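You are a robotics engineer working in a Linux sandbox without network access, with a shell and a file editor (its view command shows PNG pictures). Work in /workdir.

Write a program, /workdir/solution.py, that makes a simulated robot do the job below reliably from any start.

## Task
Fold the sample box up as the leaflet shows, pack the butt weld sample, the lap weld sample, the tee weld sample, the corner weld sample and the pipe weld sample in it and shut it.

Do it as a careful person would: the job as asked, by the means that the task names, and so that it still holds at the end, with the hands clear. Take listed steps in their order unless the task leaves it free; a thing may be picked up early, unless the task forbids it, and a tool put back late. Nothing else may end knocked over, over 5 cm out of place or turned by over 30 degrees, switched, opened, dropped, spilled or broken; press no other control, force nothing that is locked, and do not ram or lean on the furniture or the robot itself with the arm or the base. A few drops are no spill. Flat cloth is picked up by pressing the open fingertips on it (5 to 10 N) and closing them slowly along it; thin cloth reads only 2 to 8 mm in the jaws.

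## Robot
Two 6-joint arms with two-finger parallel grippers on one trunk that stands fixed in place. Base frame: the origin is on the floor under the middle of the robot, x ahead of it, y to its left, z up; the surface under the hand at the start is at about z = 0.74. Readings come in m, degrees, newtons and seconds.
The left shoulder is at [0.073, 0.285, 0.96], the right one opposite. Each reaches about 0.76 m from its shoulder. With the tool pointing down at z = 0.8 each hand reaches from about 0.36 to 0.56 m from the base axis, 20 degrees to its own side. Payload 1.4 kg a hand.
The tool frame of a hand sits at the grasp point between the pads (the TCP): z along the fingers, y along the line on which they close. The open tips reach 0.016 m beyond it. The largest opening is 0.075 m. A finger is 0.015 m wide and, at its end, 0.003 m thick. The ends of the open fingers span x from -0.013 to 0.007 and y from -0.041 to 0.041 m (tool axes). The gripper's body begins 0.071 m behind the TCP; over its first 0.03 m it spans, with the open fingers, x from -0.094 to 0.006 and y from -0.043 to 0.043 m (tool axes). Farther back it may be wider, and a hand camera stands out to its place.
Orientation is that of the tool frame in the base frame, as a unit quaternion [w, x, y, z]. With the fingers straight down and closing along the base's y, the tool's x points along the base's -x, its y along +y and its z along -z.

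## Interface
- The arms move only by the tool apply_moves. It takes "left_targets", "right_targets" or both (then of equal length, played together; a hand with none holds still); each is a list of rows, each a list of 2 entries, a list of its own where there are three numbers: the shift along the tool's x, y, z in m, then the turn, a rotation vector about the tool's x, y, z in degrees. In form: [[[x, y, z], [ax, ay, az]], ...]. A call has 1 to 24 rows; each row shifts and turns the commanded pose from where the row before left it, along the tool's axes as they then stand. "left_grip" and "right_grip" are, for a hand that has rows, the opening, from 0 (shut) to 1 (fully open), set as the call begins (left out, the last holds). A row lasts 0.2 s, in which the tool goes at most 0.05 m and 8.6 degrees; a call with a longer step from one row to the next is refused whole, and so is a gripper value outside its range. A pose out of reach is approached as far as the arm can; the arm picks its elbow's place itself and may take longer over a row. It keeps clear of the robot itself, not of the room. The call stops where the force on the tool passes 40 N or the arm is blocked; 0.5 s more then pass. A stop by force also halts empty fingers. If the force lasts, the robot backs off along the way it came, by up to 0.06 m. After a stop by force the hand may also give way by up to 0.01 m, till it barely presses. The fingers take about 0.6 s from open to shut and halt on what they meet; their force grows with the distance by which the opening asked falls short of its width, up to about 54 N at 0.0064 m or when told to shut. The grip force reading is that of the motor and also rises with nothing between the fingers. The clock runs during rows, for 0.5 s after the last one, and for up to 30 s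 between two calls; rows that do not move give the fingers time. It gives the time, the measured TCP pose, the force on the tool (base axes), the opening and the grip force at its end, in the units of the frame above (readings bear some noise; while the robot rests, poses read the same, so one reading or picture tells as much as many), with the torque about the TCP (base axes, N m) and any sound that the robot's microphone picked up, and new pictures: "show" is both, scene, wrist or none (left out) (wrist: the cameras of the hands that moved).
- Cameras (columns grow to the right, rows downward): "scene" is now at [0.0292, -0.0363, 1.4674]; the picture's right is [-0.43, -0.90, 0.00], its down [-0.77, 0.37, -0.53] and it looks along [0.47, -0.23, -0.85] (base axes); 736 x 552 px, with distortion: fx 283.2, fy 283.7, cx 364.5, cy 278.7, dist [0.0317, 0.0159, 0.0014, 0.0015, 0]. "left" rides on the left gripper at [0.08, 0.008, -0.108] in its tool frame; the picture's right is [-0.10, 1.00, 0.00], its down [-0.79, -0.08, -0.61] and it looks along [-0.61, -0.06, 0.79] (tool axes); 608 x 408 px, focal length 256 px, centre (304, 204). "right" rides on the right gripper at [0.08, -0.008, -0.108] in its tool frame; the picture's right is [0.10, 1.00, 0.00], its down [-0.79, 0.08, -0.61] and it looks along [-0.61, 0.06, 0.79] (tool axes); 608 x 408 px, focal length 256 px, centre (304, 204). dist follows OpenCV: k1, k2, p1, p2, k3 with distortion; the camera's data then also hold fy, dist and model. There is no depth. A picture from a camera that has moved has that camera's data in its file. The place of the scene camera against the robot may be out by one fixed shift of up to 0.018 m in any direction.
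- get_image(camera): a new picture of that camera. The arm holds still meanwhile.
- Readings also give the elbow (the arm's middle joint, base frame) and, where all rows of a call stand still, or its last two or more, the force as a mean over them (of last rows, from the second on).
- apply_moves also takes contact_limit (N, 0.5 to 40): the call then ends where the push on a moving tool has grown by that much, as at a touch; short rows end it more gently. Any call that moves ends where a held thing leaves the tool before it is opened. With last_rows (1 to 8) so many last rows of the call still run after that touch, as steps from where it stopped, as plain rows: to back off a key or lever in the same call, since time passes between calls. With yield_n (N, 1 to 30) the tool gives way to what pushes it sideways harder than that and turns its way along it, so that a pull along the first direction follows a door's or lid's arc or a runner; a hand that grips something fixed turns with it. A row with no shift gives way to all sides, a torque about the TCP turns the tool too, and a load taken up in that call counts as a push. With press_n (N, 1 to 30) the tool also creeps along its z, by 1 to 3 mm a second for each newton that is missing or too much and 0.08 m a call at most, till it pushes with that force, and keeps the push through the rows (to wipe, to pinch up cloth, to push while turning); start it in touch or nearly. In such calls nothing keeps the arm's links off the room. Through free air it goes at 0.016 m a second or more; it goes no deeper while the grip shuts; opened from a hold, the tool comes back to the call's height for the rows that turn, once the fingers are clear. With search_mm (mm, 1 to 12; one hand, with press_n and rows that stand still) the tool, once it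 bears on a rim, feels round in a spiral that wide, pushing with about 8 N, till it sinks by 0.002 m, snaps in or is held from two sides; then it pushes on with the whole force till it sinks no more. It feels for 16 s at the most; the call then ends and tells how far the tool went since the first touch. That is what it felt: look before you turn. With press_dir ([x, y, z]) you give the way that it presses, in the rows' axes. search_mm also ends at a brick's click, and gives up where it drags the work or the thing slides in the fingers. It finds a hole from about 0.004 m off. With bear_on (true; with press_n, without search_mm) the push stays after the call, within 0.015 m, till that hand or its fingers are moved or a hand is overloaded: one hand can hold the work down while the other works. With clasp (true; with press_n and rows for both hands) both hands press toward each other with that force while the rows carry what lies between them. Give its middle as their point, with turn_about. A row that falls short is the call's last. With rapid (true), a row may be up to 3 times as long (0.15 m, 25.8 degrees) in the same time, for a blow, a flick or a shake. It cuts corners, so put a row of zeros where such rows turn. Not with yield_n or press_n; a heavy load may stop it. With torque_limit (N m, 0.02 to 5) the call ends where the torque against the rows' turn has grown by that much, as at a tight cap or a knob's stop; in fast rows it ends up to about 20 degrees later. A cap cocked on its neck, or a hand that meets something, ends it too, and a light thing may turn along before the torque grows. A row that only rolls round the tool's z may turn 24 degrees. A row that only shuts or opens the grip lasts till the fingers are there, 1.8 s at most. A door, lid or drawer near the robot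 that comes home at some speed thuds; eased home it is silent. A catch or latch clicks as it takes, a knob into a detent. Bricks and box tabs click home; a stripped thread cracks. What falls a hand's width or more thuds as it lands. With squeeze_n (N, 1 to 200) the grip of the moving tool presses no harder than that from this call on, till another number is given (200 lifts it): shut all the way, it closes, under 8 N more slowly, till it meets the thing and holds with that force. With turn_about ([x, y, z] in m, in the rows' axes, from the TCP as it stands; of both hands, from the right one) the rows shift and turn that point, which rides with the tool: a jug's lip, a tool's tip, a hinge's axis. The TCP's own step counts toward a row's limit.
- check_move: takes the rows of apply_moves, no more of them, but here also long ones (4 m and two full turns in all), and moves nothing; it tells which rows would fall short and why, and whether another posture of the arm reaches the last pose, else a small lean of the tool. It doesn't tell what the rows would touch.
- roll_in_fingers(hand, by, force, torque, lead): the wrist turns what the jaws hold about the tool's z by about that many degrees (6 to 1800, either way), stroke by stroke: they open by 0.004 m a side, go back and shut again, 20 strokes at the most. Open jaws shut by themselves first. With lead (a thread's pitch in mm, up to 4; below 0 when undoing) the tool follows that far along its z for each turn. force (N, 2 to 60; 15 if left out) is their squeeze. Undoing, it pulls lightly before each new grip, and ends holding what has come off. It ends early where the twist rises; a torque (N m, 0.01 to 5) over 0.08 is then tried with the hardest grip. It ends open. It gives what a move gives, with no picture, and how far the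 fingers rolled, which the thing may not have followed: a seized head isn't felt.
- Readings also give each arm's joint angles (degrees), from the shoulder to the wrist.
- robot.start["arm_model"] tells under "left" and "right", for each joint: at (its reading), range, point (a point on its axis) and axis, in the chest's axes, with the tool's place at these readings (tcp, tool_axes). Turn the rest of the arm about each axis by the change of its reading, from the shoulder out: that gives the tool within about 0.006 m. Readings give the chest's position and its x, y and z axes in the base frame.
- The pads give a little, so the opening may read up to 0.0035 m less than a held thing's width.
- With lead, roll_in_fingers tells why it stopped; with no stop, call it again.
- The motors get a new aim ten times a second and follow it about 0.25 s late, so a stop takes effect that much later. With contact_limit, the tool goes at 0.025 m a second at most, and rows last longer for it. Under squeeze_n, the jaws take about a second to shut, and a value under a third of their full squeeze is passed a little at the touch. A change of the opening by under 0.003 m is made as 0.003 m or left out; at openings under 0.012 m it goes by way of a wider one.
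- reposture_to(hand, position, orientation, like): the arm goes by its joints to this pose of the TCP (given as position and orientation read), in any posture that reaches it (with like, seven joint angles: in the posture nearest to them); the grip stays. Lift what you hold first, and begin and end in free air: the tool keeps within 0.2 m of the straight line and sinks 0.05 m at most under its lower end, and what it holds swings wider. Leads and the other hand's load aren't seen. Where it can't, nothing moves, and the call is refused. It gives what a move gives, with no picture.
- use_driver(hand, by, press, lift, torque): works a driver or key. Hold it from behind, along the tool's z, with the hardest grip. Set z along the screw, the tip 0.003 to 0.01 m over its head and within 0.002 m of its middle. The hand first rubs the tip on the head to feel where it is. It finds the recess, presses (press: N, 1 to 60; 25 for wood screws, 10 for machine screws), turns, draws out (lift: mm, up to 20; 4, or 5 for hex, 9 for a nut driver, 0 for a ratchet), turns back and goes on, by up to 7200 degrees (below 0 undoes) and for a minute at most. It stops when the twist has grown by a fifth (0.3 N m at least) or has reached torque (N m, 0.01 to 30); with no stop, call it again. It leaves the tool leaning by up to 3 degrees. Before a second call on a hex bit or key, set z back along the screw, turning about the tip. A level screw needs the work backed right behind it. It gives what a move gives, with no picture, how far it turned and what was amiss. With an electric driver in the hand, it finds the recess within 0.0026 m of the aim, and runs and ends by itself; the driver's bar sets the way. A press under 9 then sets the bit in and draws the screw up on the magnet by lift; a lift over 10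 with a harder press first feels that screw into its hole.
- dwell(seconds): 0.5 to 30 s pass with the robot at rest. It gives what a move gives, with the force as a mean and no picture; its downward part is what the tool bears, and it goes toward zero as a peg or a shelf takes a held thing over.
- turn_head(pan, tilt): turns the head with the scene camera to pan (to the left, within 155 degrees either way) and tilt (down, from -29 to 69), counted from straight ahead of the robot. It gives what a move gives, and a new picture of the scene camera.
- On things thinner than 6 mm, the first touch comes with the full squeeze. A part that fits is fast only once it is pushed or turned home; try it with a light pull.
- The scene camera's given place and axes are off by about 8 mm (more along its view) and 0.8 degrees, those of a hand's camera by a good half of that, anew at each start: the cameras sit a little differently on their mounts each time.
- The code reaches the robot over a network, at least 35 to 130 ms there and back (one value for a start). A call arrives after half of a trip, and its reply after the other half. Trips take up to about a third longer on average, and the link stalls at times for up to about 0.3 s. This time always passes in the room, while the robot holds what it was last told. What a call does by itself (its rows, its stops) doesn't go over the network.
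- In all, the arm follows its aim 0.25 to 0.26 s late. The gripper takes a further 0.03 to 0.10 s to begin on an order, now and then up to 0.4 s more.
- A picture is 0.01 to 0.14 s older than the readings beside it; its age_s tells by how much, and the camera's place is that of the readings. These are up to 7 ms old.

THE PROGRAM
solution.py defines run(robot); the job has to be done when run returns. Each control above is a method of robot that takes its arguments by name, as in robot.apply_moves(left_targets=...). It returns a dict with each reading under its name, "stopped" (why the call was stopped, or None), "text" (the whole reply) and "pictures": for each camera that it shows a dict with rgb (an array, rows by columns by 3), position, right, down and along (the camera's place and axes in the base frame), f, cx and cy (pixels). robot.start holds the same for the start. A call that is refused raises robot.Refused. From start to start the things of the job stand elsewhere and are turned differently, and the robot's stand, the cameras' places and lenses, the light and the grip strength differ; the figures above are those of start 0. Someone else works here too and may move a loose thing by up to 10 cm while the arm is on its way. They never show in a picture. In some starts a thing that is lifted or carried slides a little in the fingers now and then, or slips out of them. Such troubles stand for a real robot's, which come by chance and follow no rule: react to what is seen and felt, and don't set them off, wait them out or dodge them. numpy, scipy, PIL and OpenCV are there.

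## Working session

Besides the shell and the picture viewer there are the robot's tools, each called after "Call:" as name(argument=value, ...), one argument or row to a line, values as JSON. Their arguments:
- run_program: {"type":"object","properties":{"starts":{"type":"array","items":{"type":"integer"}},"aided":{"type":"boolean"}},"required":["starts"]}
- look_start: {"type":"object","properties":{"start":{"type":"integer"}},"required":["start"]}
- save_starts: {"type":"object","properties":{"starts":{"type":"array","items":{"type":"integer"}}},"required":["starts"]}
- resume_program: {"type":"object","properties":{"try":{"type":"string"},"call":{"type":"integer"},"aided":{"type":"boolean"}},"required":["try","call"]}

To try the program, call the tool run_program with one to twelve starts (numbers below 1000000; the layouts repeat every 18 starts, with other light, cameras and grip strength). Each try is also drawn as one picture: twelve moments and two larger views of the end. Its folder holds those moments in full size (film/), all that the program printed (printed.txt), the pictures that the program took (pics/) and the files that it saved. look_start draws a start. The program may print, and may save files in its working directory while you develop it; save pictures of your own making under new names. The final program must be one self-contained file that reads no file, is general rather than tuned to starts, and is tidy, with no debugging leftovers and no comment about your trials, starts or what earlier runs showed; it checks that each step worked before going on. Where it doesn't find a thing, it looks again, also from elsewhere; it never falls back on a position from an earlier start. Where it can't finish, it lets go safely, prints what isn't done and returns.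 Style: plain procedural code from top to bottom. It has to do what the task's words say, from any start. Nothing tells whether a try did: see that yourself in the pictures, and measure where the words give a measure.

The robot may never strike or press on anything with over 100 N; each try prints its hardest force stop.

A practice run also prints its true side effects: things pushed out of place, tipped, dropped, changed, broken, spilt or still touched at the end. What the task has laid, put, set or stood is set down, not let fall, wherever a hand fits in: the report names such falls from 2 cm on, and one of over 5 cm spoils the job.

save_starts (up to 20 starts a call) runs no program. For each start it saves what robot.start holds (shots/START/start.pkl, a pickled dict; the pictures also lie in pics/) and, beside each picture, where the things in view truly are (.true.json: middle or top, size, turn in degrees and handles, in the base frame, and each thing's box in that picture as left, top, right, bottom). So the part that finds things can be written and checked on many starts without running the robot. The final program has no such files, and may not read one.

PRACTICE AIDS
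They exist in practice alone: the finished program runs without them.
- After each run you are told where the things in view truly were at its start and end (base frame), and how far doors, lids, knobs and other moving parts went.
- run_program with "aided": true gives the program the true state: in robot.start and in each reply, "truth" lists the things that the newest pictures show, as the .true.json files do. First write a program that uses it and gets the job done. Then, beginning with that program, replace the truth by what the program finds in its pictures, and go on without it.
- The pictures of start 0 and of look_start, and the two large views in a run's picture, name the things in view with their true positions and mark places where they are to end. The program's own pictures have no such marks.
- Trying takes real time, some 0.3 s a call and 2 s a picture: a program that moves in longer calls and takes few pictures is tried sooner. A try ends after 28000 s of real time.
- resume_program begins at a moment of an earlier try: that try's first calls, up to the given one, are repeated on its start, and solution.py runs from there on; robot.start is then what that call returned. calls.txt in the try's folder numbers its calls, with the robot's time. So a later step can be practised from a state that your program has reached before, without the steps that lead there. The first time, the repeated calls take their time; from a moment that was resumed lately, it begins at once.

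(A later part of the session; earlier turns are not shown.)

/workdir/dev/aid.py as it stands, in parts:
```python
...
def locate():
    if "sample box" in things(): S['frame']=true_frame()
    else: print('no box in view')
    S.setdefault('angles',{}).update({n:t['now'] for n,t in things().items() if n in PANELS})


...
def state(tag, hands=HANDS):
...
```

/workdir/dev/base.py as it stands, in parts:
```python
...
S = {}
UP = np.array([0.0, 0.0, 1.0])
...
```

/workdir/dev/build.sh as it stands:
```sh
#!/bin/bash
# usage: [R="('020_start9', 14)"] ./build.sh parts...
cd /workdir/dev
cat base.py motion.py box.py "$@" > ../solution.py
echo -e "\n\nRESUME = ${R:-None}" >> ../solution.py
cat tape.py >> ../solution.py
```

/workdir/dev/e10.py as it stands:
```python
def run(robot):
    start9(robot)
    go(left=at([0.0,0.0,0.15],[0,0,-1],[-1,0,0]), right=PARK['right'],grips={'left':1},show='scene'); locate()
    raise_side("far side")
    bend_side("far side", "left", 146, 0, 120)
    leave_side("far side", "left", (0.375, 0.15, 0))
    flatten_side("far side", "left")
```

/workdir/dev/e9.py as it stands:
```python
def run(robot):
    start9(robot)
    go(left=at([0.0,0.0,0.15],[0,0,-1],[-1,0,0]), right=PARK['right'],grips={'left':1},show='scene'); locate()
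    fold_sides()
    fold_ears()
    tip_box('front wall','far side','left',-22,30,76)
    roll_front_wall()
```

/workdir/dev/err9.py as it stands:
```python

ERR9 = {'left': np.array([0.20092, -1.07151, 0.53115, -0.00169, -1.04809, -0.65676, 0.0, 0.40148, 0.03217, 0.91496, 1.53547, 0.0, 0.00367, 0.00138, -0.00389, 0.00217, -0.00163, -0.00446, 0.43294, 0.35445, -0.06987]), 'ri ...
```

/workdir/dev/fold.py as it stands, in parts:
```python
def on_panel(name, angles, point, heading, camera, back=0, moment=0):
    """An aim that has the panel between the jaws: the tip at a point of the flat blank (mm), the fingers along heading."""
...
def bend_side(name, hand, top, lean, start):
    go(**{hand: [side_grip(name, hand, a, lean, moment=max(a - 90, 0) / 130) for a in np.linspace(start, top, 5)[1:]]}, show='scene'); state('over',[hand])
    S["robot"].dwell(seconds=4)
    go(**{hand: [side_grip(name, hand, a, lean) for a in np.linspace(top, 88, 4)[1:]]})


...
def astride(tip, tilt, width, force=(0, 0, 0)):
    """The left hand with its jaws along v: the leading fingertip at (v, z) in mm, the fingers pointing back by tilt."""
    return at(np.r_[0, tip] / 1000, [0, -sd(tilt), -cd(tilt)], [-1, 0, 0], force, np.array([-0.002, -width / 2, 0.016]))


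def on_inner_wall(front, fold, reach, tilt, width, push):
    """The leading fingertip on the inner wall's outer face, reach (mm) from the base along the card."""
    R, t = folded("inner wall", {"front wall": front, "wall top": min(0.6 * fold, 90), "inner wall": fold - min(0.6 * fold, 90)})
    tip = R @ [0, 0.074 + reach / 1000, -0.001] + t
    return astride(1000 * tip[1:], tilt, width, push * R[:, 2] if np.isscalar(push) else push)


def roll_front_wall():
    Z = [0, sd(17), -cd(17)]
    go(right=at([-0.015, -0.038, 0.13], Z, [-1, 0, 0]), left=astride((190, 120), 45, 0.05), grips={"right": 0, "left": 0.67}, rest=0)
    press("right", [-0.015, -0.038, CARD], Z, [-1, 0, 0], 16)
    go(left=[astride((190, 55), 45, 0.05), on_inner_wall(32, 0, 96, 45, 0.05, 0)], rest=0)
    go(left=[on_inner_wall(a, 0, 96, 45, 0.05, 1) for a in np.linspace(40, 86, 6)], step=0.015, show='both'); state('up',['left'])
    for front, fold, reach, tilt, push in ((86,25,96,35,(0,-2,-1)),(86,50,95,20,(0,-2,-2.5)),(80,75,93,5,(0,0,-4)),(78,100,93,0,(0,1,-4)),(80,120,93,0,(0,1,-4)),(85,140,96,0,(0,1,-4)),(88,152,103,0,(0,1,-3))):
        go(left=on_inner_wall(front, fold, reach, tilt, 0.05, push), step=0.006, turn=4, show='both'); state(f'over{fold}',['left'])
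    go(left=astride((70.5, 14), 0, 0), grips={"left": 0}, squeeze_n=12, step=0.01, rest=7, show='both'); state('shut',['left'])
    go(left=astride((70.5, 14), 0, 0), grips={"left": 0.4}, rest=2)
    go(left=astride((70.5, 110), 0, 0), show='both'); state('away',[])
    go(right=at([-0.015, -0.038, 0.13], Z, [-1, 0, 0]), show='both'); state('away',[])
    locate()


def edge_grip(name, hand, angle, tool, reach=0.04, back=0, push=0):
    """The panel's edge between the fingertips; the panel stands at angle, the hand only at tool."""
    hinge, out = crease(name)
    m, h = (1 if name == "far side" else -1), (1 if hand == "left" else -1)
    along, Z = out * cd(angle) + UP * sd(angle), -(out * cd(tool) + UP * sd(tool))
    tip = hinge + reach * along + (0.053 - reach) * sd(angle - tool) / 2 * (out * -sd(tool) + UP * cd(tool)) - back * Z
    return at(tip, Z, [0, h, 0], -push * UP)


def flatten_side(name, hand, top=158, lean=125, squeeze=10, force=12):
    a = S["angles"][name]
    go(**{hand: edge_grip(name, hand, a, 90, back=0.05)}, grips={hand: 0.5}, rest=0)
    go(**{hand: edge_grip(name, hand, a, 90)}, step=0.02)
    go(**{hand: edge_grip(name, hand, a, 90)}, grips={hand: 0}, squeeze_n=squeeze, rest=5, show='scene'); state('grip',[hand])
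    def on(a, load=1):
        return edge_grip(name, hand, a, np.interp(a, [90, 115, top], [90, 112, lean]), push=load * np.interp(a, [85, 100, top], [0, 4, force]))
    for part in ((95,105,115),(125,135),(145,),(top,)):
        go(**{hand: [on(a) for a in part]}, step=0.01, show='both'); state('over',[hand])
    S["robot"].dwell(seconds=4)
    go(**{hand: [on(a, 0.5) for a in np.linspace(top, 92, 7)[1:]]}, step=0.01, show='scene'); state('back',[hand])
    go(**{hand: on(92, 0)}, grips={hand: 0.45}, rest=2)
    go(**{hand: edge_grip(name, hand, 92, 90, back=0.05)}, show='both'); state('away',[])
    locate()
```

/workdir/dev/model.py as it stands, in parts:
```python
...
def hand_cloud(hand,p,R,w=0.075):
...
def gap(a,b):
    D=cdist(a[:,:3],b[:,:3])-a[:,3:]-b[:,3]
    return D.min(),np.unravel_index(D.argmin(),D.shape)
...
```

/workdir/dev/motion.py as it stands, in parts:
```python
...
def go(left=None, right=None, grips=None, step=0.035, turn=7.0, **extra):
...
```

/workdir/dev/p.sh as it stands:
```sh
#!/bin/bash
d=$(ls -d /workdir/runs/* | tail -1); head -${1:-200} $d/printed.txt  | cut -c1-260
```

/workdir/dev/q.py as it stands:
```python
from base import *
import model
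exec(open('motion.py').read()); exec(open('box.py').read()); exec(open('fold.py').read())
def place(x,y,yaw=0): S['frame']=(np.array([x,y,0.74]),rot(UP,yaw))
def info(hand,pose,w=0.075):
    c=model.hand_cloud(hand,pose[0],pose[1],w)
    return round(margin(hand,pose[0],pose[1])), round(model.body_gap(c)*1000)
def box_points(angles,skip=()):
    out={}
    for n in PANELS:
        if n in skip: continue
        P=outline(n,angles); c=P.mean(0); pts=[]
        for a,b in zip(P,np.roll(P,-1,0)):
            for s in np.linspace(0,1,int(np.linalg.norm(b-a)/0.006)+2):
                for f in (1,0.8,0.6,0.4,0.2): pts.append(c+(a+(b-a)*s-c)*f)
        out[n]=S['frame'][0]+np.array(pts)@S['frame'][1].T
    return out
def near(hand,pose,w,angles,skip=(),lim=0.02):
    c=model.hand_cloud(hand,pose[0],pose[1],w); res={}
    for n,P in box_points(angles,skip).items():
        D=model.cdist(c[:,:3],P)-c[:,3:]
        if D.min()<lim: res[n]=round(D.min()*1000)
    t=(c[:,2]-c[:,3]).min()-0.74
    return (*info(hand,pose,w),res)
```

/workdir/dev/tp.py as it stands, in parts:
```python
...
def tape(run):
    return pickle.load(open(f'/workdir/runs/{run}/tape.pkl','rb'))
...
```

Call:
resume_program(
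  try="029_start9",
  call=31,
  aided=true,
)

```text
start 9: the program ran to its end; ended at 85 s after 11 calls; force stops 0; side effects: none; picture: runs/033_start9/film.png
truly, at the start (base frame, m): sample box middle [0.332, 0.153, 0.741], turned 178.0 degrees; butt weld sample middle [0.486, -0.196, 0.754], turned 4.0 degrees; sample box inside top [0.331, 0.151, 0.743], turned 178.0 degrees; lap weld sample middle [0.457, -0.309, 0.758], turned 74.0 degrees; tee weld sample middle [0.312, -0.214, 0.752], turned -38.0 degrees; corner weld sample middle [0.583, -0.265, 0.762], turned -3.0 degrees; pipe weld sample middle [0.293, -0.288, 0.752], turned 67.0 degrees; sample box lid flap middle [0.319, -0.134, 0.741], turned to 0.0 degrees (shut 90.0, open 0.0); sample box right back ear middle [0.209, 0.058, 0.741], turned to 0.0 degrees (shut 90.0, open 0.0); sample box back wall middle [0.327, 0.052, 0.741], turned to -0.0 degrees (shut 90.0, open 0.0); sample box right lid wing middle [0.216, -0.042, 0.741], turned to 0.0 degrees (shut 90.0, open 0.0); sample box right side middle [0.214, 0.158, 0.741], turned to -0.0 degrees (shut 90.0, open 0.0); sample box lid middle [0.323, -0.043, 0.741], turned to 0.0 degrees (shut 90.0, open 0.0); sample box left back ear middle [0.445, 0.048, 0.741], turned to 0.0 degrees (shut 90.0, open 0.0); sample box left lid wing middle [0.43, -0.051, 0.741], turned to 0.0 degrees (shut 90.0, open 0.0); sample box right front ear middle [0.218, 0.258, 0.741], turned to -0.0 degrees (shut 90.0, open 0.0)
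truly, at the end (base frame, m): sample box middle [0.37, 0.147, 0.742], turned -180.0 degrees; butt weld sample middle [0.486, -0.196, 0.754], turned 4.0 degrees; sample box inside top [0.37, 0.145, 0.743], turned -180.0 degrees; lap weld sample middle [0.457, -0.309, 0.758], turned 74.0 degrees; tee weld sample middle [0.312, -0.214, 0.752], turned -38.0 degrees; corner weld sample middle [0.583, -0.265, 0.762], turned -3.0 degrees; pipe weld sample middle [0.293, -0.288, 0.752], turned 67.0 degrees; sample box left side middle [0.464, 0.147, 0.768], turned to 83.8 degrees (shut 90.0, open 0.0); locking pin middle [0.488, 0.225, 0.769], turned 0.0 degrees; near case catch middle [0.55, 0.147, 0.77], turned to 50.0 degrees (shut 0.0, open 50.0); sample box left back ear middle [0.467, 0.047, 0.768], turned to -5.8 degrees (shut 90.0, open 0.0); sample box left front ear middle [0.467, 0.247, 0.768], turned to -5.6 degrees (shut 90.0, open 0.0); sample box back wall middle [0.37, 0.046, 0.742], turned to -0.1 degrees (shut 90.0, open 0.0); sample box front wall middle [0.369, 0.248, 0.742], turned to 0.4 degrees (shut 90.0, open 0.0); sample box wall top middle [0.369, 0.277, 0.742], turned to 0.2 degrees (shut 90.0, open 0.0); sample box inner wall middle [0.369, 0.307, 0.742], turned to 0.0 degrees (shut 90.0, open 0.0)
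truly, parts that move: sample box lid flap turns from 90 (shut) to 0 (open) degrees: 0 at the start, 0 to 0 on the way, 0 at the end; sample box right back ear turns from 90 (shut) to 0 (open) degrees: 0 at the start, 0 to 0 on the way, 0 at the end; sample box back wall turns from 90 (shut) to 0 (open) degrees: -0 at the start, -1.2 to 0.5 on the way, -0.1 at the end; sample box right lid wing turns from 90 (shut) to 0 (open) degrees: 0 at the start, 0 to 0 on the way, 0 at the end; sample box right side turns from 90 (shut) to 0 (open) degrees: -0 at the start, -0 to -0 on the way, -0 at the end; sample box lid turns from 90 (shut) to 0 (open) degrees: 0 at the start, 0 to 0 on the way, 0 at the end; sample box left back ear turns from 90 (shut) to 0 (open) degrees: 0 at the start, -18.8 to 0 on the way, -5.8 at the end; sample box left lid wing turns from 90 (shut) to 0 (open) degrees: 0 at the start, 0 to 0 on the way, 0 at the end
=========== resumed at 31
[away] #31 t=60.9 box=[374 147 742] yaw=0 tilt=0 | Fbe=-6  Ffe=-6  Fside=84
[grip] #34 t=67.8 box=[375 147 741] yaw=0 tilt=0 | Fbe=-6  Ffe=-6  Fside=90
      l tip=[94.3 -0.9 39.4] aim=[96.  0. 41.] rot=[0.4 0.3 0.1] F=[0.  1.2 3.2] w=0.0024 m=34
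[over] #35 t=69.9 box=[365 148 741] yaw=0 tilt=0 | Fbe=-6  Ffe=-6  Fside=112
      l tip=[69.1  0.9 35.6] aim=[74.  0. 37.] rot=[ 0.2  1.1 -0.3] F=[ 0.7 -0.1  5.7] w=0.0027 m=58
[over] #36 t=71.3 box=[365 148 741] yaw=0 tilt=0 | Fbe=-6  Ffe=-6  Fside=121
      l tip=[62.4  0.9 31.7] aim=[61.  0. 29.] rot=[ 0.3 -0.4 -0.1] F=[-1.   0.4 10.3] w=0.0027 m=53
[over] #37 t=73.0 box=[365 148 741] yaw=0 tilt=0 | Fbe=-6  Ffe=-6  Fside=135
      l tip=[54.8  3.1 23.9] aim=[56. -0. 23.] rot=[ 1.1 -0.7  0.4] F=[-2.9  0.  12.8] w=0.0054 m=49
[over] #38 t=74.4 box=[365 148 741] yaw=0 tilt=0 | Fbe=-9  Ffe=-9  Fside=141
      l tip=[52.4  2.9 19.7] aim=[51. -0. 14.] rot=[ 1.2 -1.6  0.6] F=[-4.4  1.2 17.1] w=0.0058 m=44
[back] #40 t=81.9 box=[370 147 743] yaw=0 tilt=1 | Fbe=-6  Ffe=-6  Fside=91
      l tip=[88.7  0.9 38.4] aim=[90.  0. 41.] rot=[-0.1  0.3  0.1] F=[-2.5  1.3 -0.1] w=0.0027 m=38
[away] #42 t=84.5 box=[370 147 742] yaw=0 tilt=0 | Fbe=-6  Ffe=-6  Fside=84
```

```bash
cd /workdir/dev; python3 - <<'E'
s=open('fold.py').read()
s=s.replace("squeeze=10, force=12):","squeeze=10, force=24, hold=4):").replace("""    S["robot"].dwell(seconds=4)
    go(**{hand: [on(a, 0.5)""","""    S["robot"].dwell(seconds=hold)
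    go(**{hand: [on(a, 0.5)""").replace("[85, 100, top], [0, 4, force]","[85, 100, 120, top], [0, 4, 9, force]").replace("reach=0.04,","reach=0.043,")
s=s.replace("for part in ((95,105,115),(125,135),(145,),(top,)):","for part in ((95,105,115,125,135),(145,),(top,)):")
open('fold.py','w').write(s)
E
cat >> e10.py <<'E'
    flatten_side("far side", "left", hold=25)
E
R="('029_start9',31)" ./build.sh aid.py err9.py fold.py e10.py
```

```text
(no output)
```

Call:
resume_program(
  try="029_start9",
  call=31,
  aided=true,
)

```text
start 9: the program ran to its end; ended at 126 s after 20 calls; force stops 0; side effects: none; picture: runs/034_start9/film.png
truly, at the start (base frame, m): sample box middle [0.332, 0.153, 0.741], turned 178.0 degrees; butt weld sample middle [0.486, -0.196, 0.754], turned 4.0 degrees; sample box inside top [0.331, 0.151, 0.743], turned 178.0 degrees; lap weld sample middle [0.457, -0.309, 0.758], turned 74.0 degrees; tee weld sample middle [0.312, -0.214, 0.752], turned -38.0 degrees; corner weld sample middle [0.583, -0.265, 0.762], turned -3.0 degrees; pipe weld sample middle [0.293, -0.288, 0.752], turned 67.0 degrees; sample box lid flap middle [0.319, -0.134, 0.741], turned to 0.0 degrees (shut 90.0, open 0.0); sample box right back ear middle [0.209, 0.058, 0.741], turned to 0.0 degrees (shut 90.0, open 0.0); sample box back wall middle [0.327, 0.052, 0.741], turned to -0.0 degrees (shut 90.0, open 0.0); sample box right lid wing middle [0.216, -0.042, 0.741], turned to 0.0 degrees (shut 90.0, open 0.0); sample box right side middle [0.214, 0.158, 0.741], turned to -0.0 degrees (shut 90.0, open 0.0); sample box lid middle [0.323, -0.043, 0.741], turned to 0.0 degrees (shut 90.0, open 0.0); sample box left back ear middle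 [0.445, 0.048, 0.741], turned to 0.0 degrees (shut 90.0, open 0.0); sample box left lid wing middle [0.43, -0.051, 0.741], turned to 0.0 degrees (shut 90.0, open 0.0); sample box right front ear middle [0.218, 0.258, 0.741], turned to -0.0 degrees (shut 90.0, open 0.0)
truly, at the end (base frame, m): sample box middle [0.366, 0.152, 0.742], turned -180.0 degrees; butt weld sample middle [0.486, -0.196, 0.754], turned 4.0 degrees; sample box inside top [0.366, 0.15, 0.743], turned -180.0 degrees; lap weld sample middle [0.457, -0.309, 0.758], turned 74.0 degrees; tee weld sample middle [0.312, -0.214, 0.752], turned -38.0 degrees; corner weld sample middle [0.583, -0.265, 0.762], turned -3.0 degrees; pipe weld sample middle [0.293, -0.288, 0.752], turned 67.0 degrees; sample box left side middle [0.456, 0.152, 0.768], turned to 93.0 degrees (shut 90.0, open 0.0); locking pin middle [0.488, 0.225, 0.769], turned 0.0 degrees; sample box left back ear middle [0.477, 0.061, 0.769], turned to -44.8 degrees (shut 90.0, open 0.0); near case catch middle [0.55, 0.147, 0.77], turned to 50.0 degrees (shut 0.0, open 50.0); sample box left front ear middle [0.476, 0.244, 0.769], turned to -44.6 degrees (shut 90.0, open 0.0); sample box back wall middle [0.367, 0.051, 0.742], turned to -0.0 degrees (shut 90.0, open 0.0); sample box front wall middle [0.366, 0.252, 0.742], turned to 0.2 degrees (shut 90.0, open 0.0); sample box wall top middle [0.365, 0.282, 0.742], turned to 0.2 degrees (shut 90.0, open 0.0); sample box inner wall middle [0.365, 0.312, 0.742], turned to 0.0 degrees (shut 90.0, open 0.0)
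truly, parts that move: sample box lid flap turns from 90 (shut) to 0 (open) degrees: 0 at the start, 0 to 0 on the way, 0 at the end; sample box right back ear turns from 90 (shut) to 0 (open) degrees: 0 at the start, 0 to 0 on the way, 0 at the end; sample box back wall turns from 90 (shut) to 0 (open) degrees: -0 at the start, -0.1 to 0.1 on the way, -0 at the end; sample box right lid wing turns from 90 (shut) to 0 (open) degrees: 0 at the start, 0 to 0 on the way, 0 at the end; sample box right side turns from 90 (shut) to 0 (open) degrees: -0 at the start, -0 to 1.1 on the way, 0.9 at the end; sample box lid turns from 90 (shut) to 0 (open) degrees: 0 at the start, 0 to 0 on the way, 0 at the end; sample box left back ear turns from 90 (shut) to 0 (open) degrees: 0 at the start, -78.3 to 0 on the way, -44.8 at the end; sample box left lid wing turns from 90 (shut) to 0 (open) degrees: 0 at the start, 0 to 0 on the way, 0 at the end
=========== resumed at 31
[away] #31 t=60.9 box=[374 147 742] yaw=0 tilt=0 | Fbe=-6  Ffe=-6  Fside=84
[grip] #34 t=67.8 box=[374 147 741] yaw=0 tilt=0 | Fbe=-6  Ffe=-6  Fside=90
      l tip=[93.9 -2.2 42. ] aim=[97.  0. 44.] rot=[ 0.2  0.1 -0.1] F=[0.1 0.5 3.1] w=0.0027 m=33
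[over] #35 t=70.5 box=[367 148 741] yaw=0 tilt=0 | Fbe=-7  Ffe=-7  Fside=140
      l tip=[51.   1.1 22.7] aim=[60.  0. 31.] rot=[ 0.5  1.7 -0.1] F=[-0.8 -0.6 14.5] w=0.0071 m=53
[over] #36 t=71.7 box=[367 149 741] yaw=0 tilt=0 | Fbe=-14  Ffe=-14  Fside=143
      l tip=[47.4  2.5 18.6] aim=[54. -0. 25.] rot=[ 0.6  1.  -0.2] F=[-2.5 -0.2 20.3] w=0.0071 m=49
[over] #37 t=73.0 box=[367 149 741] yaw=0 tilt=0 | Fbe=-21  Ffe=-21  Fside=147
      l tip=[43.7  4.  11.2] aim=[49. -0. 16.] rot=[ 0.9  0.6 -0.1] F=[-2.3  0.7 25.1] w=0.0071 m=44
!! stopped in row 9 (left hand): the held thing left the tool; the commanded pose is now the measured one []
[back] #39 t=80.2 box=[365 150 741] yaw=0 tilt=0 | Fbe=-16  Ffe=-15  Fside=104 || stopped in row 9 (left hand): the held thing left the tool; the commanded pose is now the measured one
      l tip=[75.5  0.7 35.5] aim=[76.  1. 35.] rot=[0. 0. 0.] F=[-1.5  0.7  1. ] w=0.0024 m=57
[away] #41 t=83.2 box=[368 150 742] yaw=0 tilt=0 | Fbe=-16  Ffe=-15  Fside=85
[grip] #44 t=89.9 box=[368 150 741] yaw=0 tilt=0 | Fbe=-16  Ffe=-15  Fside=90
      l tip=[94.6  1.  42.5] aim=[96.  0. 44.] rot=[ 0.3  0.3 -0.1] F=[-0.4 -0.8  2.7] w=0.0027 m=34
[over] #45 t=92.3 box=[362 150 741] yaw=0 tilt=0 | Fbe=-17  Ffe=-17  Fside=143
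      l tip=[48.6  1.4 21.8] aim=[60.  0. 31.] rot=[ 0.6  2.1 -0.3] F=[-1.3  0.2 14.8] w=0.0075 m=51
[over] #46 t=93.5 box=[362 150 741] yaw=0 tilt=0 | Fbe=-24  Ffe=-23  Fside=147
      l tip=[45.5  3.4 17.6] aim=[54.  0. 25.] rot=[ 1.   1.4 -0.2] F=[-2.2 -1.4 20.4] w=0.0075 m=47
[over] #47 t=94.9 box=[362 150 741] yaw=0 tilt=0 | Fbe=-32  Ffe=-31  Fside=150
      l tip=[41.4  4.6 10.6] aim=[49.  0. 16.] rot=[1.5 0.9 0. ] F=[-1.7  0.7 25.8] w=0.0071 m=42
!! stopped in row 9 (left hand): the held thing left the tool; the commanded pose is now the measured one []
[back] #49 t=123.0 box=[363 151 741] yaw=1 tilt=0 | Fbe=-45  Ffe=-45  Fside=103 || stopped in row 9 (left hand): the held thing left the tool; the commanded pose is now the measured one
      l tip=[80.3  0.6 36.7] aim=[80.  1. 37.] rot=[0. 0. 0.] F=[-1.3  1.   1. ] w=0.0031 m=57
[away] #51 t=125.8 box=[366 152 742] yaw=0 tilt=0 | Fbe=-45  Ffe=-45  Fside=93
```

```bash
cd /workdir/dev; cat > t3.py <<'E'
from q import *
place(0.33,0.13)
ang={'far side':84,'near side':90,'far front ear':85,'far back ear':85,'near front ear':85,'near back ear':85,'front wall':40}
def grip(lean,along,cam,tip=110):
    return on_panel('near side',{'near side':91},(-tip,along),lean,cam)
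L=[on_inner_wall(86,0,96,45,0.05,0),on_inner_wall(86,50,95,20,0.05,0),on_inner_wall(86,100,93,0,0.05,0),on_inner_wall(88,150,100,0,0.05,0)]
for lean in (0,15,30):
  for along in (-40,-10,20):
    for cam in (-1,1):
        g=grip(lean,along,cam)
        c=model.hand_cloud('right',g[0],g[1],0.003)
        print(lean,along,cam,np.round(g[1][:,2],2),np.round(g[1][:,0],2),near('right',g,0.003,ang,skip=('near side',)),[round(1000*model.gap(c,model.hand_cloud('left',l[0]+[du,0,0],l[1],0.05))[0]) for du in (0,0.03) for l in L])
E
python3 t3.py
```

```text
0 -40 -1 [-0.02  0.   -1.  ] [ 0. -1.  0.] (33, 44, {'base': 19}) [46, 8, -33, -1, 72, 8, -33, -1]
0 -40 1 [-0.02  0.   -1.  ] [0. 1. 0.] (-34, 44, {'base': 19, 'near back ear': 3}) [85, 54, 7, -2, 112, 63, 22, 15]
0 -10 -1 [-0.02  0.   -1.  ] [ 0. -1.  0.] (26, 44, {'base': 19}) [35, -21, -35, -7, 53, -20, -35, -6]
0 -10 1 [-0.02  0.   -1.  ] [0. 1. 0.] (-36, 44, {'base': 19, 'near back ear': 15}) [74, 30, -4, -27, 89, 41, 14, 2]
0 20 -1 [-0.02  0.   -1.  ] [ 0. -1.  0.] (12, 44, {'base': 19, 'near front ear': 8}) [25, -45, -41, -36, 26, -42, -19, -12]
0 20 1 [-0.02  0.   -1.  ] [0. 1. 0.] (-38, 44, {'base': 19}) [53, 12, -11, -18, 62, 26, -12, 6]
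15 -40 -1 [-0.02  0.26 -0.97] [-0.   -0.97 -0.26] (58, 43, {'base': 17, 'near back ear': 16}) [72, 43, 16, 32, 90, 61, 16, 32]
15 -40 1 [-0.02  0.26 -0.97] [0.   0.97 0.26] (-32, 43, {'base': 16, 'near back ear': 3}) [110, 79, 27, 32, 132, 87, 39, 43]
15 -10 -1 [-0.02  0.26 -0.97] [-0.   -0.97 -0.26] (53, 43, {'base': 17}) [52, 29, -8, 4, 75, 32, -8, 4]
15 -10 1 [-0.02  0.26 -0.97] [0.   0.97 0.26] (-34, 43, {'base': 16, 'near back ear': 4}) [93, 52, 1, 4, 117, 61, 17, 20]
15 20 -1 [-0.02  0.26 -0.97] [-0.   -0.97 -0.26] (48, 43, {'base': 17}) [37, 4, -22, -14, 66, 4, -21, -16]
15 20 1 [-0.02  0.26 -0.97] [0.   0.97 0.26] (-36, 43, {'base': 17, 'near back ear': 10}) [78, 25, -18, -19, 92, 37, 6, 5]
30 -40 -1 [-0.02  0.5  -0.87] [-0.01 -0.87 -0.5 ] (62, 43, {'base': 16, 'near back ear': 6}) [98, 67, 39, 45, 116, 86, 62, 56]
30 -40 1 [-0.02  0.5  -0.87] [0.01 0.87 0.5 ] (-31, 42, {'base': 14, 'near back ear': 1}) [138, 101, 63, 71, 156, 121, 71, 78]
30 -10 -1 [-0.02  0.5  -0.87] [-0.01 -0.87 -0.5 ] (69, 43, {'base': 16}) [77, 44, 34, 27, 96, 70, 36, 27]
30 -10 1 [-0.02  0.5  -0.87] [0.01 0.87 0.5 ] (-34, 42, {'base': 14, 'near back ear': 1}) [118, 82, 33, 42, 139, 93, 44, 51]
30 20 -1 [-0.02  0.5  -0.87] [-0.01 -0.87 -0.5 ] (75, 43, {'base': 16}) [57, 35, 10, 1, 79, 55, 10, 1]
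30 20 1 [-0.02  0.5  -0.87] [0.01 0.87 0.5 ] (-36, 42, {'base': 14, 'near back ear': 1}) [99, 57, 5, 14, 121, 66, 20, 27]
```

```bash
cd /workdir/dev; python3 - <<'E'
s=open('fold.py').read()
i=s.index("def roll_front_wall"); j=s.index("def edge_grip")
s=s[:i]+'''def near_grip(angle, back=0, press=0):
    p, R, _ = on_panel("near side", {"near side": angle}, (-0.110e3, -8), 30, -1, back)
    return p, R, np.r_[-press * UP, 0, 0, 0]


def roll_front_wall():
    a = S["angles"]["near side"]
    go(right=near_grip(a, 0.07), left=astride((190, 120), 45, 0.05), grips={"right": 0.5, "left": 0.67}, rest=0)
    go(right=near_grip(a), step=0.02)
    go(right=near_grip(91, 0, 1), grips={"right": 0}, squeeze_n=60, rest=4, show='scene'); state('grip',['right'])
    go(right=near_grip(91, 0, 6), show='scene'); state('grip',['right']); locate()
    go(left=[astride((190, 55), 45, 0.05), on_inner_wall(32, 0, 96, 45, 0.05, 0)], rest=0)
    go(left=[on_inner_wall(a, 0, 96, 45, 0.05, 1) for a in np.linspace(40, 86, 6)], step=0.015, show='both'); state('up',['left'])
    for front, fold, reach, tilt, push in ((88,25,96,35,(0,-2,-1)),(88,50,95,20,(0,-2,-2.5)),(88,75,93,5,(0,-1,-4)),(88,100,91,0,(0,0,-4)),(88,120,91,0,(0,1,-4)),(88,140,91,0,(0,2,-4)),(88,160,93,0,(0,3,-3))):
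        go(left=on_inner_wall(front, fold, reach, tilt, 0.05, push), step=0.006, turn=4, show='both'); state(f'over{fold}',['left'])
    go(left=astride((70.5, 17), 0, 0), grips={"left": 0}, squeeze_n=12, step=0.01, rest=7, show='both'); state('shut',['left'])
    go(left=astride((70.5, 17), 0, 0), grips={"left": 0.4}, rest=2)
    go(left=astride((70.5, 110), 0, 0), show='both'); state('away',[])
    locate()


'''+s[j:]
open('fold.py','w').write(s)
E
R="('029_start9',112)" ./build.sh aid.py err9.py fold.py e9.py
```

```text
(no output)
```

Call:
resume_program(
  try="029_start9",
  call=112,
  aided=true,
)

```text
start 9: the program ran to its end; ended at 286 s after 16 calls; force stops 0; side effects: lab box right side is still touched; picture: runs/035_start9/film.png
truly, at the start (base frame, m): sample box middle [0.332, 0.153, 0.741], turned 178.0 degrees; butt weld sample middle [0.486, -0.196, 0.754], turned 4.0 degrees; sample box inside top [0.331, 0.151, 0.743], turned 178.0 degrees; lap weld sample middle [0.457, -0.309, 0.758], turned 74.0 degrees; tee weld sample middle [0.312, -0.214, 0.752], turned -38.0 degrees; corner weld sample middle [0.583, -0.265, 0.762], turned -3.0 degrees; pipe weld sample middle [0.293, -0.288, 0.752], turned 67.0 degrees; sample box lid flap middle [0.319, -0.134, 0.741], turned to 0.0 degrees (shut 90.0, open 0.0); sample box right back ear middle [0.209, 0.058, 0.741], turned to 0.0 degrees (shut 90.0, open 0.0); sample box back wall middle [0.327, 0.052, 0.741], turned to -0.0 degrees (shut 90.0, open 0.0); sample box right lid wing middle [0.216, -0.042, 0.741], turned to 0.0 degrees (shut 90.0, open 0.0); sample box right side middle [0.214, 0.158, 0.741], turned to -0.0 degrees (shut 90.0, open 0.0);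 sample box lid middle [0.323, -0.043, 0.741], turned to 0.0 degrees (shut 90.0, open 0.0); sample box left back ear middle [0.445, 0.048, 0.741], turned to 0.0 degrees (shut 90.0, open 0.0); sample box left lid wing middle [0.43, -0.051, 0.741], turned to 0.0 degrees (shut 90.0, open 0.0); sample box right front ear middle [0.218, 0.258, 0.741], turned to -0.0 degrees (shut 90.0, open 0.0)
truly, at the end (base frame, m): sample box middle [0.331, 0.146, 0.742], turned 180.0 degrees; butt weld sample middle [0.486, -0.196, 0.754], turned 4.0 degrees; sample box inside top [0.331, 0.144, 0.743], turned 180.0 degrees; corner weld sample middle [0.583, -0.265, 0.762], turned -3.0 degrees; sample box right side middle [0.239, 0.146, 0.768], turned to 89.4 degrees (shut 90.0, open 0.0); sample box right back ear middle [0.268, 0.072, 0.768], turned to 83.3 degrees (shut 90.0, open 0.0); sample box inner wall middle [0.331, 0.232, 0.808], turned to 29.7 degrees (shut 90.0, open 0.0); sample box wall top middle [0.331, 0.252, 0.787], turned to 55.4 degrees (shut 90.0, open 0.0); sample box front wall middle [0.331, 0.237, 0.763], turned to 51.1 degrees (shut 90.0, open 0.0); sample box right front ear middle [0.269, 0.219, 0.769], turned to 86.8 degrees (shut 90.0, open 0.0); sample box back wall middle [0.33, 0.045, 0.742], turned to 1.4 degrees (shut 90.0, open 0.0); sample box left front ear middle [0.396, 0.219, 0.771], turned to 84.3 degrees (shut 90.0, open 0.0); sample box left side middle [0.425, 0.145, 0.768], turned to 84.3 degrees (shut 90.0, open 0.0); sample box left back ear middle [0.395, 0.071, 0.771], turned to 82.9 degrees (shut 90.0, open 0.0); sample box right lid wing middle [0.223, -0.053, 0.742], turned to 0.7 degrees (shut 90.0, open 0.0); locking pin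 middle [0.488, 0.225, 0.769], turned 0.0 degrees
truly, parts that move: sample box lid flap turns from 90 (shut) to 0 (open) degrees: 0 at the start, 0 to 0.7 on the way, 0.7 at the end; sample box right back ear turns from 90 (shut) to 0 (open) degrees: 0 at the start, -0.9 to 145.9 on the way, 83.3 at the end; sample box back wall turns from 90 (shut) to 0 (open) degrees: -0 at the start, -1.9 to 6 on the way, 1.4 at the end; sample box right lid wing turns from 90 (shut) to 0 (open) degrees: 0 at the start, 0 to 0.7 on the way, 0.7 at the end; sample box right side turns from 90 (shut) to 0 (open) degrees: -0 at the start, -0 to 89.9 on the way, 89.4 at the end; sample box lid turns from 90 (shut) to 0 (open) degrees: 0 at the start, -0.9 to 1.4 on the way, -0.9 at the end; sample box left back ear turns from 90 (shut) to 0 (open) degrees: 0 at the start, -5.6 to 143.8 on the way, 82.9 at the end; sample box left lid wing turns from 90 (shut) to 0 (open) degrees: 0 at the start, 0 to 1.3 on the way, 1.2 at the end
Ffe=84  Fside=84  frontW=29  Nbe=83  Nfe=83  Nside=89
      r tip=[-85.9  -8.8  18.7] aim=[-91.  -8.  20.] rot=[-0.2 -1.1 -0.6] F=[-0.5  0.6  8.2] w=0.002 m=69
[up] #118 t=269.6 box=[330 147 742] yaw=0 tilt=0 | backW=2  Fbe=83  Ffe=88  Fside=83  frontW=80  innerW=4  Nbe=83  Nfe=89  Nside=89  top=4
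      l tip=[ -6.1 101.9  76.1] aim=[ -2. 101.  79.] rot=[ 0.7  1.2 -0.4] F=[ 0.9  2.8 -0.9] w=0.05 m=41
[over25] #119 t=271.4 box=[330 146 742] yaw=0 tilt=0 | backW=2  Fbe=83  Ffe=91  Fside=83  frontW=90  innerW=8  Nbe=83  Nfe=90  Nside=89  top=9
      l tip=[-3.4 82.5 79.4] aim=[-2. 83. 81.] rot=[-0.  -0.1  0.1] F=[1.9 2.7 0.3] w=0.05 m=47
[over50] #120 t=273.2 box=[331 145 742] yaw=-1 tilt=0 | backW=2  Fbe=83  Ffe=92  Fside=83  frontW=91  innerW=13  Nbe=83  Nfe=91  Nside=89  top=29
      l tip=[-2.7 70.5 77.1] aim=[-2. 72. 77.] rot=[-0.3  0.1 -0.1] F=[-0.6  3.   2.8] w=0.05 m=49
[over75] #121 t=275.0 box=[331 145 741] yaw=-1 tilt=0 | backW=2  Fbe=83  Ffe=96  Fside=84  frontW=90  innerW=13  Nbe=83  Nfe=91  Nside=89  top=56
      l tip=[-3.2 61.7 68.2] aim=[-2. 65. 69.] rot=[-0.8  0.3 -0.1] F=[-2.4  1.4  4.4] w=0.05 m=48
[over100] #122 t=276.6 box=[331 145 741] yaw=-1 tilt=0 | backW=2  Fbe=83  Ffe=98  Fside=87  frontW=90  innerW=13  Nbe=83  Nfe=90  Nside=89  top=78
      l tip=[-2.9 58.4 55.6] aim=[-2. 64. 56.] rot=[-1.   0.4  0.1] F=[-1.3  0.7  3.3] w=0.0503 m=49
[over120] #123 t=278.1 box=[331 145 741] yaw=0 tilt=0 | backW=2  Fbe=83  Ffe=93  Fside=90  frontW=90  innerW=14  Nbe=83  Nfe=90  Nside=90  top=95
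      l tip=[-2.6 61.9 44.1] aim=[-2. 66. 44.] rot=[-0.9  0.2  0.2] F=[-0.7 -2.2  5. ] w=0.0503 m=51
[over140] #124 t=279.5 box=[330 145 741] yaw=0 tilt=0 | backW=2  Fbe=83  Ffe=92  Fside=90  frontW=90  innerW=33  Nbe=83  Nfe=90  Nside=90  top=97
      l tip=[-2.9 67.6 33.2] aim=[-2. 72. 34.] rot=[-0.7  0.2  0.2] F=[ 0.4 -2.8  5.8] w=0.0503 m=54
[over160] #125 t=280.9 box=[330 146 741] yaw=0 tilt=0 | backW=2  Fbe=83  Ffe=91  Fside=90  frontW=90  innerW=56  Nbe=83  Nfe=90  Nside=90  top=97
      l tip=[-3.1 76.9 24.4] aim=[-2. 79. 25.] rot=[-0.6  0.5  0.1] F=[ 1.  -2.9  4.5] w=0.0503 m=54
[shut] #126 t=283.2 box=[330 147 741] yaw=0 tilt=0 | backW=2  Fbe=83  Ffe=90  Fside=90  frontW=89  innerW=64  Nbe=83  Nfe=90  Nside=90  top=96
      l tip=[-2.3 63.8 18.5] aim=[-2. 70. 17.] rot=[-1.   0.6  0.1] F=[-1.7  0.6  0.9] w=0.0224 m=54
[away] #128 t=286.2 box=[331 146 742] yaw=0 tilt=0 | Fbe=83  Ffe=84  Fside=84  frontW=51  innerW=30  Nbe=83  Nfe=87  Nside=89  top=55
```

```bash
cd /workdir/dev; ./p.sh 40 | head -12
```

```text
=========== resumed at 112
[away] #112 t=255.0 box=[326 128 741] yaw=1 tilt=0 | Fbe=83  Ffe=84  Fside=84  frontW=39
[grip] #115 t=263.9 box=[329 148 742] yaw=0 tilt=0 | backW=2  Fbe=83  Ffe=84  Fside=84  frontW=29  Nbe=83  Nfe=83  Nside=89
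      r tip=[-85.7  -7.3  19.6] aim=[-91.  -8.  20.] rot=[ 0.2 -1.1 -0.7] F=[-1.3 -2.   0.7] w=0.002 m=69
[grip] #116 t=265.1 box=[329 148 742] yaw=0 tilt=0 | backW=2  Fbe=83  Ffe=84  Fside=84  frontW=29  Nbe=83  Nfe=83  Nside=89
      r tip=[-85.9  -8.8  18.7] aim=[-91.  -8.  20.] rot=[-0.2 -1.1 -0.6] F=[-0.5  0.6  8.2] w=0.002 m=69
[up] #118 t=269.6 box=[330 147 742] yaw=0 tilt=0 | backW=2  Fbe=83  Ffe=88  Fside=83  frontW=80  innerW=4  Nbe=83  Nfe=89  Nside=89  top=4
      l tip=[ -6.1 101.9  76.1] aim=[ -2. 101.  79.] rot=[ 0.7  1.2 -0.4] F=[ 0.9  2.8 -0.9] w=0.05 m=41
[over25] #119 t=271.4 box=[330 146 742] yaw=0 tilt=0 | backW=2  Fbe=83  Ffe=91  Fside=83  frontW=90  innerW=8  Nbe=83  Nfe=90  Nside=89  top=9
      l tip=[-3.4 82.5 79.4] aim=[-2. 83. 81.] rot=[-0.  -0.1  0.1] F=[1.9 2.7 0.3] w=0.05 m=47
[over50] #120 t=273.2 box=[331 145 742] yaw=-1 tilt=0 | backW=2  Fbe=83  Ffe=92  Fside=83  frontW=91  innerW=13  Nbe=83  Nfe=91  Nside=89  top=29
      l tip=[-2.7 70.5 77.1] aim=[-2. 72. 77.] rot=[-0.3  0.1 -0.1] F=[-0.6  3.   2.8] w=0.05 m=49
```

```bash
cd /workdir/dev; sed -i 's/grips={"left": 0}, squeeze_n=12, step=0.01, rest=7/grips={"left": 0}, squeeze_n=40, step=0.01, rest=7/' fold.py; R="('035_start9',125)" ./build.sh aid.py err9.py fold.py e9.py
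```

```text
(no output)
```

Call:
resume_program(
  try="035_start9",
  call=125,
  aided=true,
)

```text
start 9: the program ran to its end; ended at 288 s after 3 calls; force stops 0; side effects: lab box right side is still touched; picture: runs/036_start9/film.png
truly, at the start (base frame, m): sample box middle [0.332, 0.153, 0.741], turned 178.0 degrees; butt weld sample middle [0.486, -0.196, 0.754], turned 4.0 degrees; sample box inside top [0.331, 0.151, 0.743], turned 178.0 degrees; lap weld sample middle [0.457, -0.309, 0.758], turned 74.0 degrees; tee weld sample middle [0.312, -0.214, 0.752], turned -38.0 degrees; corner weld sample middle [0.583, -0.265, 0.762], turned -3.0 degrees; pipe weld sample middle [0.293, -0.288, 0.752], turned 67.0 degrees; sample box lid flap middle [0.319, -0.134, 0.741], turned to 0.0 degrees (shut 90.0, open 0.0); sample box right back ear middle [0.209, 0.058, 0.741], turned to 0.0 degrees (shut 90.0, open 0.0); sample box back wall middle [0.327, 0.052, 0.741], turned to -0.0 degrees (shut 90.0, open 0.0); sample box right lid wing middle [0.216, -0.042, 0.741], turned to 0.0 degrees (shut 90.0, open 0.0); sample box right side middle [0.214, 0.158, 0.741], turned to -0.0 degrees (shut 90.0, open 0.0); sample box lid middle [0.323, -0.043, 0.741], turned to 0.0 degrees (shut 90.0, open 0.0); sample box left back ear middle [0.445, 0.048, 0.741], turned to 0.0 degrees (shut 90.0, open 0.0); sample box left lid wing middle [0.43, -0.051, 0.741], turned to 0.0 degrees (shut 90.0, open 0.0); sample box right front ear middle [0.218, 0.258, 0.741], turned to -0.0 degrees (shut 90.0, open 0.0)
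truly, at the end (base frame, m): sample box middle [0.33, 0.147, 0.742], turned 180.0 degrees; butt weld sample middle [0.486, -0.196, 0.754], turned 4.0 degrees; sample box inside top [0.33, 0.145, 0.743], turned 180.0 degrees; corner weld sample middle [0.583, -0.265, 0.762], turned -3.0 degrees; sample box right side middle [0.239, 0.147, 0.768], turned to 89.4 degrees (shut 90.0, open 0.0); sample box right back ear middle [0.268, 0.073, 0.768], turned to 83.3 degrees (shut 90.0, open 0.0); sample box inner wall middle [0.331, 0.231, 0.805], turned to 38.3 degrees (shut 90.0, open 0.0); sample box wall top middle [0.331, 0.253, 0.786], turned to 54.7 degrees (shut 90.0, open 0.0); sample box front wall middle [0.331, 0.238, 0.763], turned to 51.2 degrees (shut 90.0, open 0.0); sample box right front ear middle [0.268, 0.22, 0.768], turned to 86.8 degrees (shut 90.0, open 0.0); sample box back wall middle [0.33, 0.046, 0.742], turned to 1.3 degrees (shut 90.0, open 0.0); sample box left front ear middle [0.396, 0.22, 0.771], turned to 84.3 degrees (shut 90.0, open 0.0); sample box left side middle [0.425, 0.147, 0.768], turned to 84.3 degrees (shut 90.0, open 0.0); sample box left back ear middle [0.395, 0.072, 0.771], turned to 82.9 degrees (shut 90.0, open 0.0); sample box right lid wing middle [0.223, -0.052, 0.742], turned to 0.7 degrees (shut 90.0, open 0.0); locking pin middle [0.488, 0.225, 0.769], turned 0.0 degrees
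truly, parts that move: sample box lid flap turns from 90 (shut) to 0 (open) degrees: 0 at the start, 0 to 0 on the way, 0 at the end; sample box right back ear turns from 90 (shut) to 0 (open) degrees: 0 at the start, 0 to 83.3 on the way, 83.3 at the end; sample box back wall turns from 90 (shut) to 0 (open) degrees: -0 at the start, -0 to 1.9 on the way, 1.3 at the end; sample box right lid wing turns from 90 (shut) to 0 (open) degrees: 0 at the start, 0 to 0.7 on the way, 0.7 at the end; sample box right side turns from 90 (shut) to 0 (open) degrees: -0 at the start, -0 to 89.9 on the way, 89.4 at the end; sample box lid turns from 90 (shut) to 0 (open) degrees: 0 at the start, 0 to 0 on the way, 0 at the end; sample box left back ear turns from 90 (shut) to 0 (open) degrees: 0 at the start, 0 to 83 on the way, 82.9 at the end; sample box left lid wing turns from 90 (shut) to 0 (open) degrees: 0 at the start, 0 to 0 on the way, 0 at the end
=========== resumed at 125
[over160] #125 t=280.9 box=[330 146 741] yaw=0 tilt=0 | backW=2  Fbe=83  Ffe=91  Fside=90  frontW=90  innerW=56  Nbe=83  Nfe=90  Nside=90  top=97
      l tip=[-3.1 76.9 24.4] aim=[-2. 79. 25.] rot=[-0.6  0.5  0.1] F=[ 1.  -2.9  4.5] w=0.0503 m=54
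[shut] #126 t=283.8 box=[329 148 741] yaw=1 tilt=0 | backW=2  Fbe=83  Fside=89  frontW=90  innerW=74  Nbe=83  Nfe=90  Nside=90  top=88
      l tip=[-3.8 65.1 20.5] aim=[-2. 70. 17.] rot=[-1.   0.7 -0.2] F=[-1.8  2.9  5.4] w=0.0197 m=54
[away] #128 t=287.7 box=[330 147 742] yaw=0 tilt=0 | Fbe=83  Ffe=84  Fside=84  frontW=51  innerW=38  Nfe=87  Nside=89  top=55
```

```bash
cd /workdir/dev; python3 tp.py 036_start9 125l 126l 126s 128l; python3 - <<'E'
from tp import *
st,calls=tape('036_start9')
for i in (1,124,125):
  for t in calls[i][1]['truth']:
    if any(k in t['name'] for k in ('wall','ear','side')) and ('left' not in t['name']): print(i+1,{k:v for k,v in t.items() if k not in ('box','boxes')})
E
```

```text
2 {'name': 'sample box inside', 'top': [0.331, 0.151, 0.743], 'size': [0.156, 0.111], 'yaw': 178.0}
2 {'name': 'sample box front wall', 'centre': [0.336, 0.253, 0.741], 'moves': 'turns', 'axis': [1.0, -0.04, 0.0], 'pivot': [0.335, 0.227, 0.741], 'now': -0.0, 'shut_open': [90.0, 0.0]}
2 {'name': 'sample box back wall', 'centre': [0.327, 0.052, 0.741], 'moves': 'turns', 'axis': [-1.0, 0.04, 0.0], 'pivot': [0.328, 0.079, 0.741], 'now': -0.0, 'shut_open': [90.0, 0.0]}
2 {'name': 'sample box right side', 'centre': [0.214, 0.158, 0.741], 'moves': 'turns', 'axis': [0.04, 1.0, 0.0], 'pivot': [0.24, 0.157, 0.741], 'now': -0.0, 'shut_open': [90.0, 0.0]}
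2 {'name': 'sample box wall top', 'centre': [0.337, 0.283, 0.741], 'moves': 'turns', 'axis': [1.0, -0.04, 0.0], 'pivot': [0.337, 0.28, 0.741], 'now': -0.0, 'shut_open': [90.0, 0.0]}
2 {'name': 'sample box right front ear', 'centre': [0.218, 0.258, 0.741], 'handles': [[0.223, 0.28, 0.741]], 'moves': 'turns', 'axis': [1.0, -0.04, 0.0], 'pivot': [0.216, 0.228, 0.741], 'now': -0.0, 'shut_open': [90.0, 0.0]}
2 {'name': 'sample box right back ear', 'centre': [0.209, 0.058, 0.741], 'handles': [[0.213, 0.035, 0.741]], 'moves': 'turns', 'axis': [-1.0, 0.04, 0.0], 'pivot': [0.21, 0.087, 0.741], 'now': 0.0, 'shut_open': [90.0, 0.0]}
125 {'name': 'sample box inside', 'top': [0.33, 0.144, 0.743], 'size': [0.156, 0.111], 'yaw': 180.0}
125 {'name': 'sample box front wall', 'centre': [0.331, 0.22, 0.768], 'moves': 'turns', 'axis': [1.0, 0.0, 0.0], 'pivot': [0.331, 0.22, 0.742], 'now': 89.9, 'shut_open': [90.0, 0.0]}
125 {'name': 'sample box wall top', 'centre': [0.331, 0.216, 0.794], 'moves': 'turns', 'axis': [1.0, 0.0, 0.0], 'pivot': [0.331, 0.22, 0.795], 'now': 97.4, 'shut_open': [90.0, 0.0]}
125 {'name': 'sample box inner wall', 'centre': [0.331, 0.201, 0.77], 'handles': [[0.331, 0.193, 0.754]], 'moves': 'turns', 'axis': [1.0, 0.0, 0.0], 'pivot': [0.331, 0.213, 0.794], 'now': 55.6, 'shut_open': [90.0, 0.0]}
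125 {'name': 'sample box right side', 'centre': [0.239, 0.146, 0.768], 'moves': 'turns', 'axis': [0.0, 1.0, 0.0], 'pivot': [0.239, 0.146, 0.741], 'now': 89.9, 'shut_open': [90.0, 0.0]}
125 {'name': 'sample box right back ear', 'centre': [0.268, 0.072, 0.768], 'handles': [[0.29, 0.069, 0.764]], 'moves': 'turns', 'axis': [0.0, 0.0, 1.0], 'pivot': [0.239, 0.075, 0.769], 'now': 83.3, 'shut_open': [90.0, 0.0]}
125 {'name': 'sample box right front ear', 'centre': [0.268, 0.217, 0.768], 'handles': [[0.291, 0.217, 0.764]], 'moves': 'turns', 'axis': [0.0, 0.0, -1.0], 'pivot': [0.239, 0.217, 0.769], 'now': 89.6, 'shut_open': [90.0, 0.0]}
125 {'name': 'sample box back wall', 'centre': [0.33, 0.045, 0.742], 'moves': 'turns', 'axis': [-1.0, 0.0, 0.0], 'pivot': [0.33, 0.072, 0.741], 'now': 1.8, 'shut_open': [90.0, 0.0]}
126 {'name': 'sample box inside', 'top': [0.329, 0.146, 0.743], 'size': [0.156, 0.111], 'yaw': -179.0}
126 {'name': 'sample box inner wall', 'centre': [0.329, 0.207, 0.77], 'handles': [[0.329, 0.202, 0.753]], 'moves': 'turns', 'axis': [1.0, 0.01, 0.0], 'pivot': [0.329, 0.216, 0.795], 'now': 73.8, 'shut_open': [90.0, 0.0]}
126 {'name': 'sample box front wall', 'centre': [0.329, 0.222, 0.768], 'moves': 'turns', 'axis': [1.0, 0.01, 0.0], 'pivot': [0.329, 0.222, 0.742], 'now': 89.9, 'shut_open': [90.0, 0.0]}
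126 {'name': 'sample box wall top', 'centre': [0.329, 0.219, 0.795], 'moves': 'turns', 'axis': [1.0, 0.01, 0.0], 'pivot': [0.329, 0.222, 0.795], 'now': 88.3, 'shut_open': [90.0, 0.0]}
126 {'name': 'sample box right side', 'centre': [0.238, 0.147, 0.768], 'moves': 'turns', 'axis': [-0.01, 1.0, 0.0], 'pivot': [0.238, 0.147, 0.741], 'now': 89.7, 'shut_open': [90.0, 0.0]}
126 {'name': 'sample box right back ear', 'centre': [0.268, 0.073, 0.768], 'handles': [[0.29, 0.071, 0.764]], 'moves': 'turns', 'axis': [-0.01, 0.0, 1.0], 'pivot': [0.238, 0.077, 0.769], 'now': 83.3, 'shut_open': [90.0, 0.0]}
126 {'name': 'sample box right front ear', 'centre': [0.267, 0.218, 0.768], 'handles': [[0.289, 0.219, 0.764]], 'moves': 'turns', 'axis': [0.01, 0.0, -1.0], 'pivot': [0.237, 0.218, 0.769], 'now': 89.6, 'shut_open': [90.0, 0.0]}
126 {'name': 'sample box back wall', 'centre': [0.33, 0.047, 0.742], 'moves': 'turns', 'axis': [-1.0, -0.01, 0.0], 'pivot': [0.33, 0.074, 0.741], 'now': 1.8, 'shut_open': [90.0, 0.0]}
```

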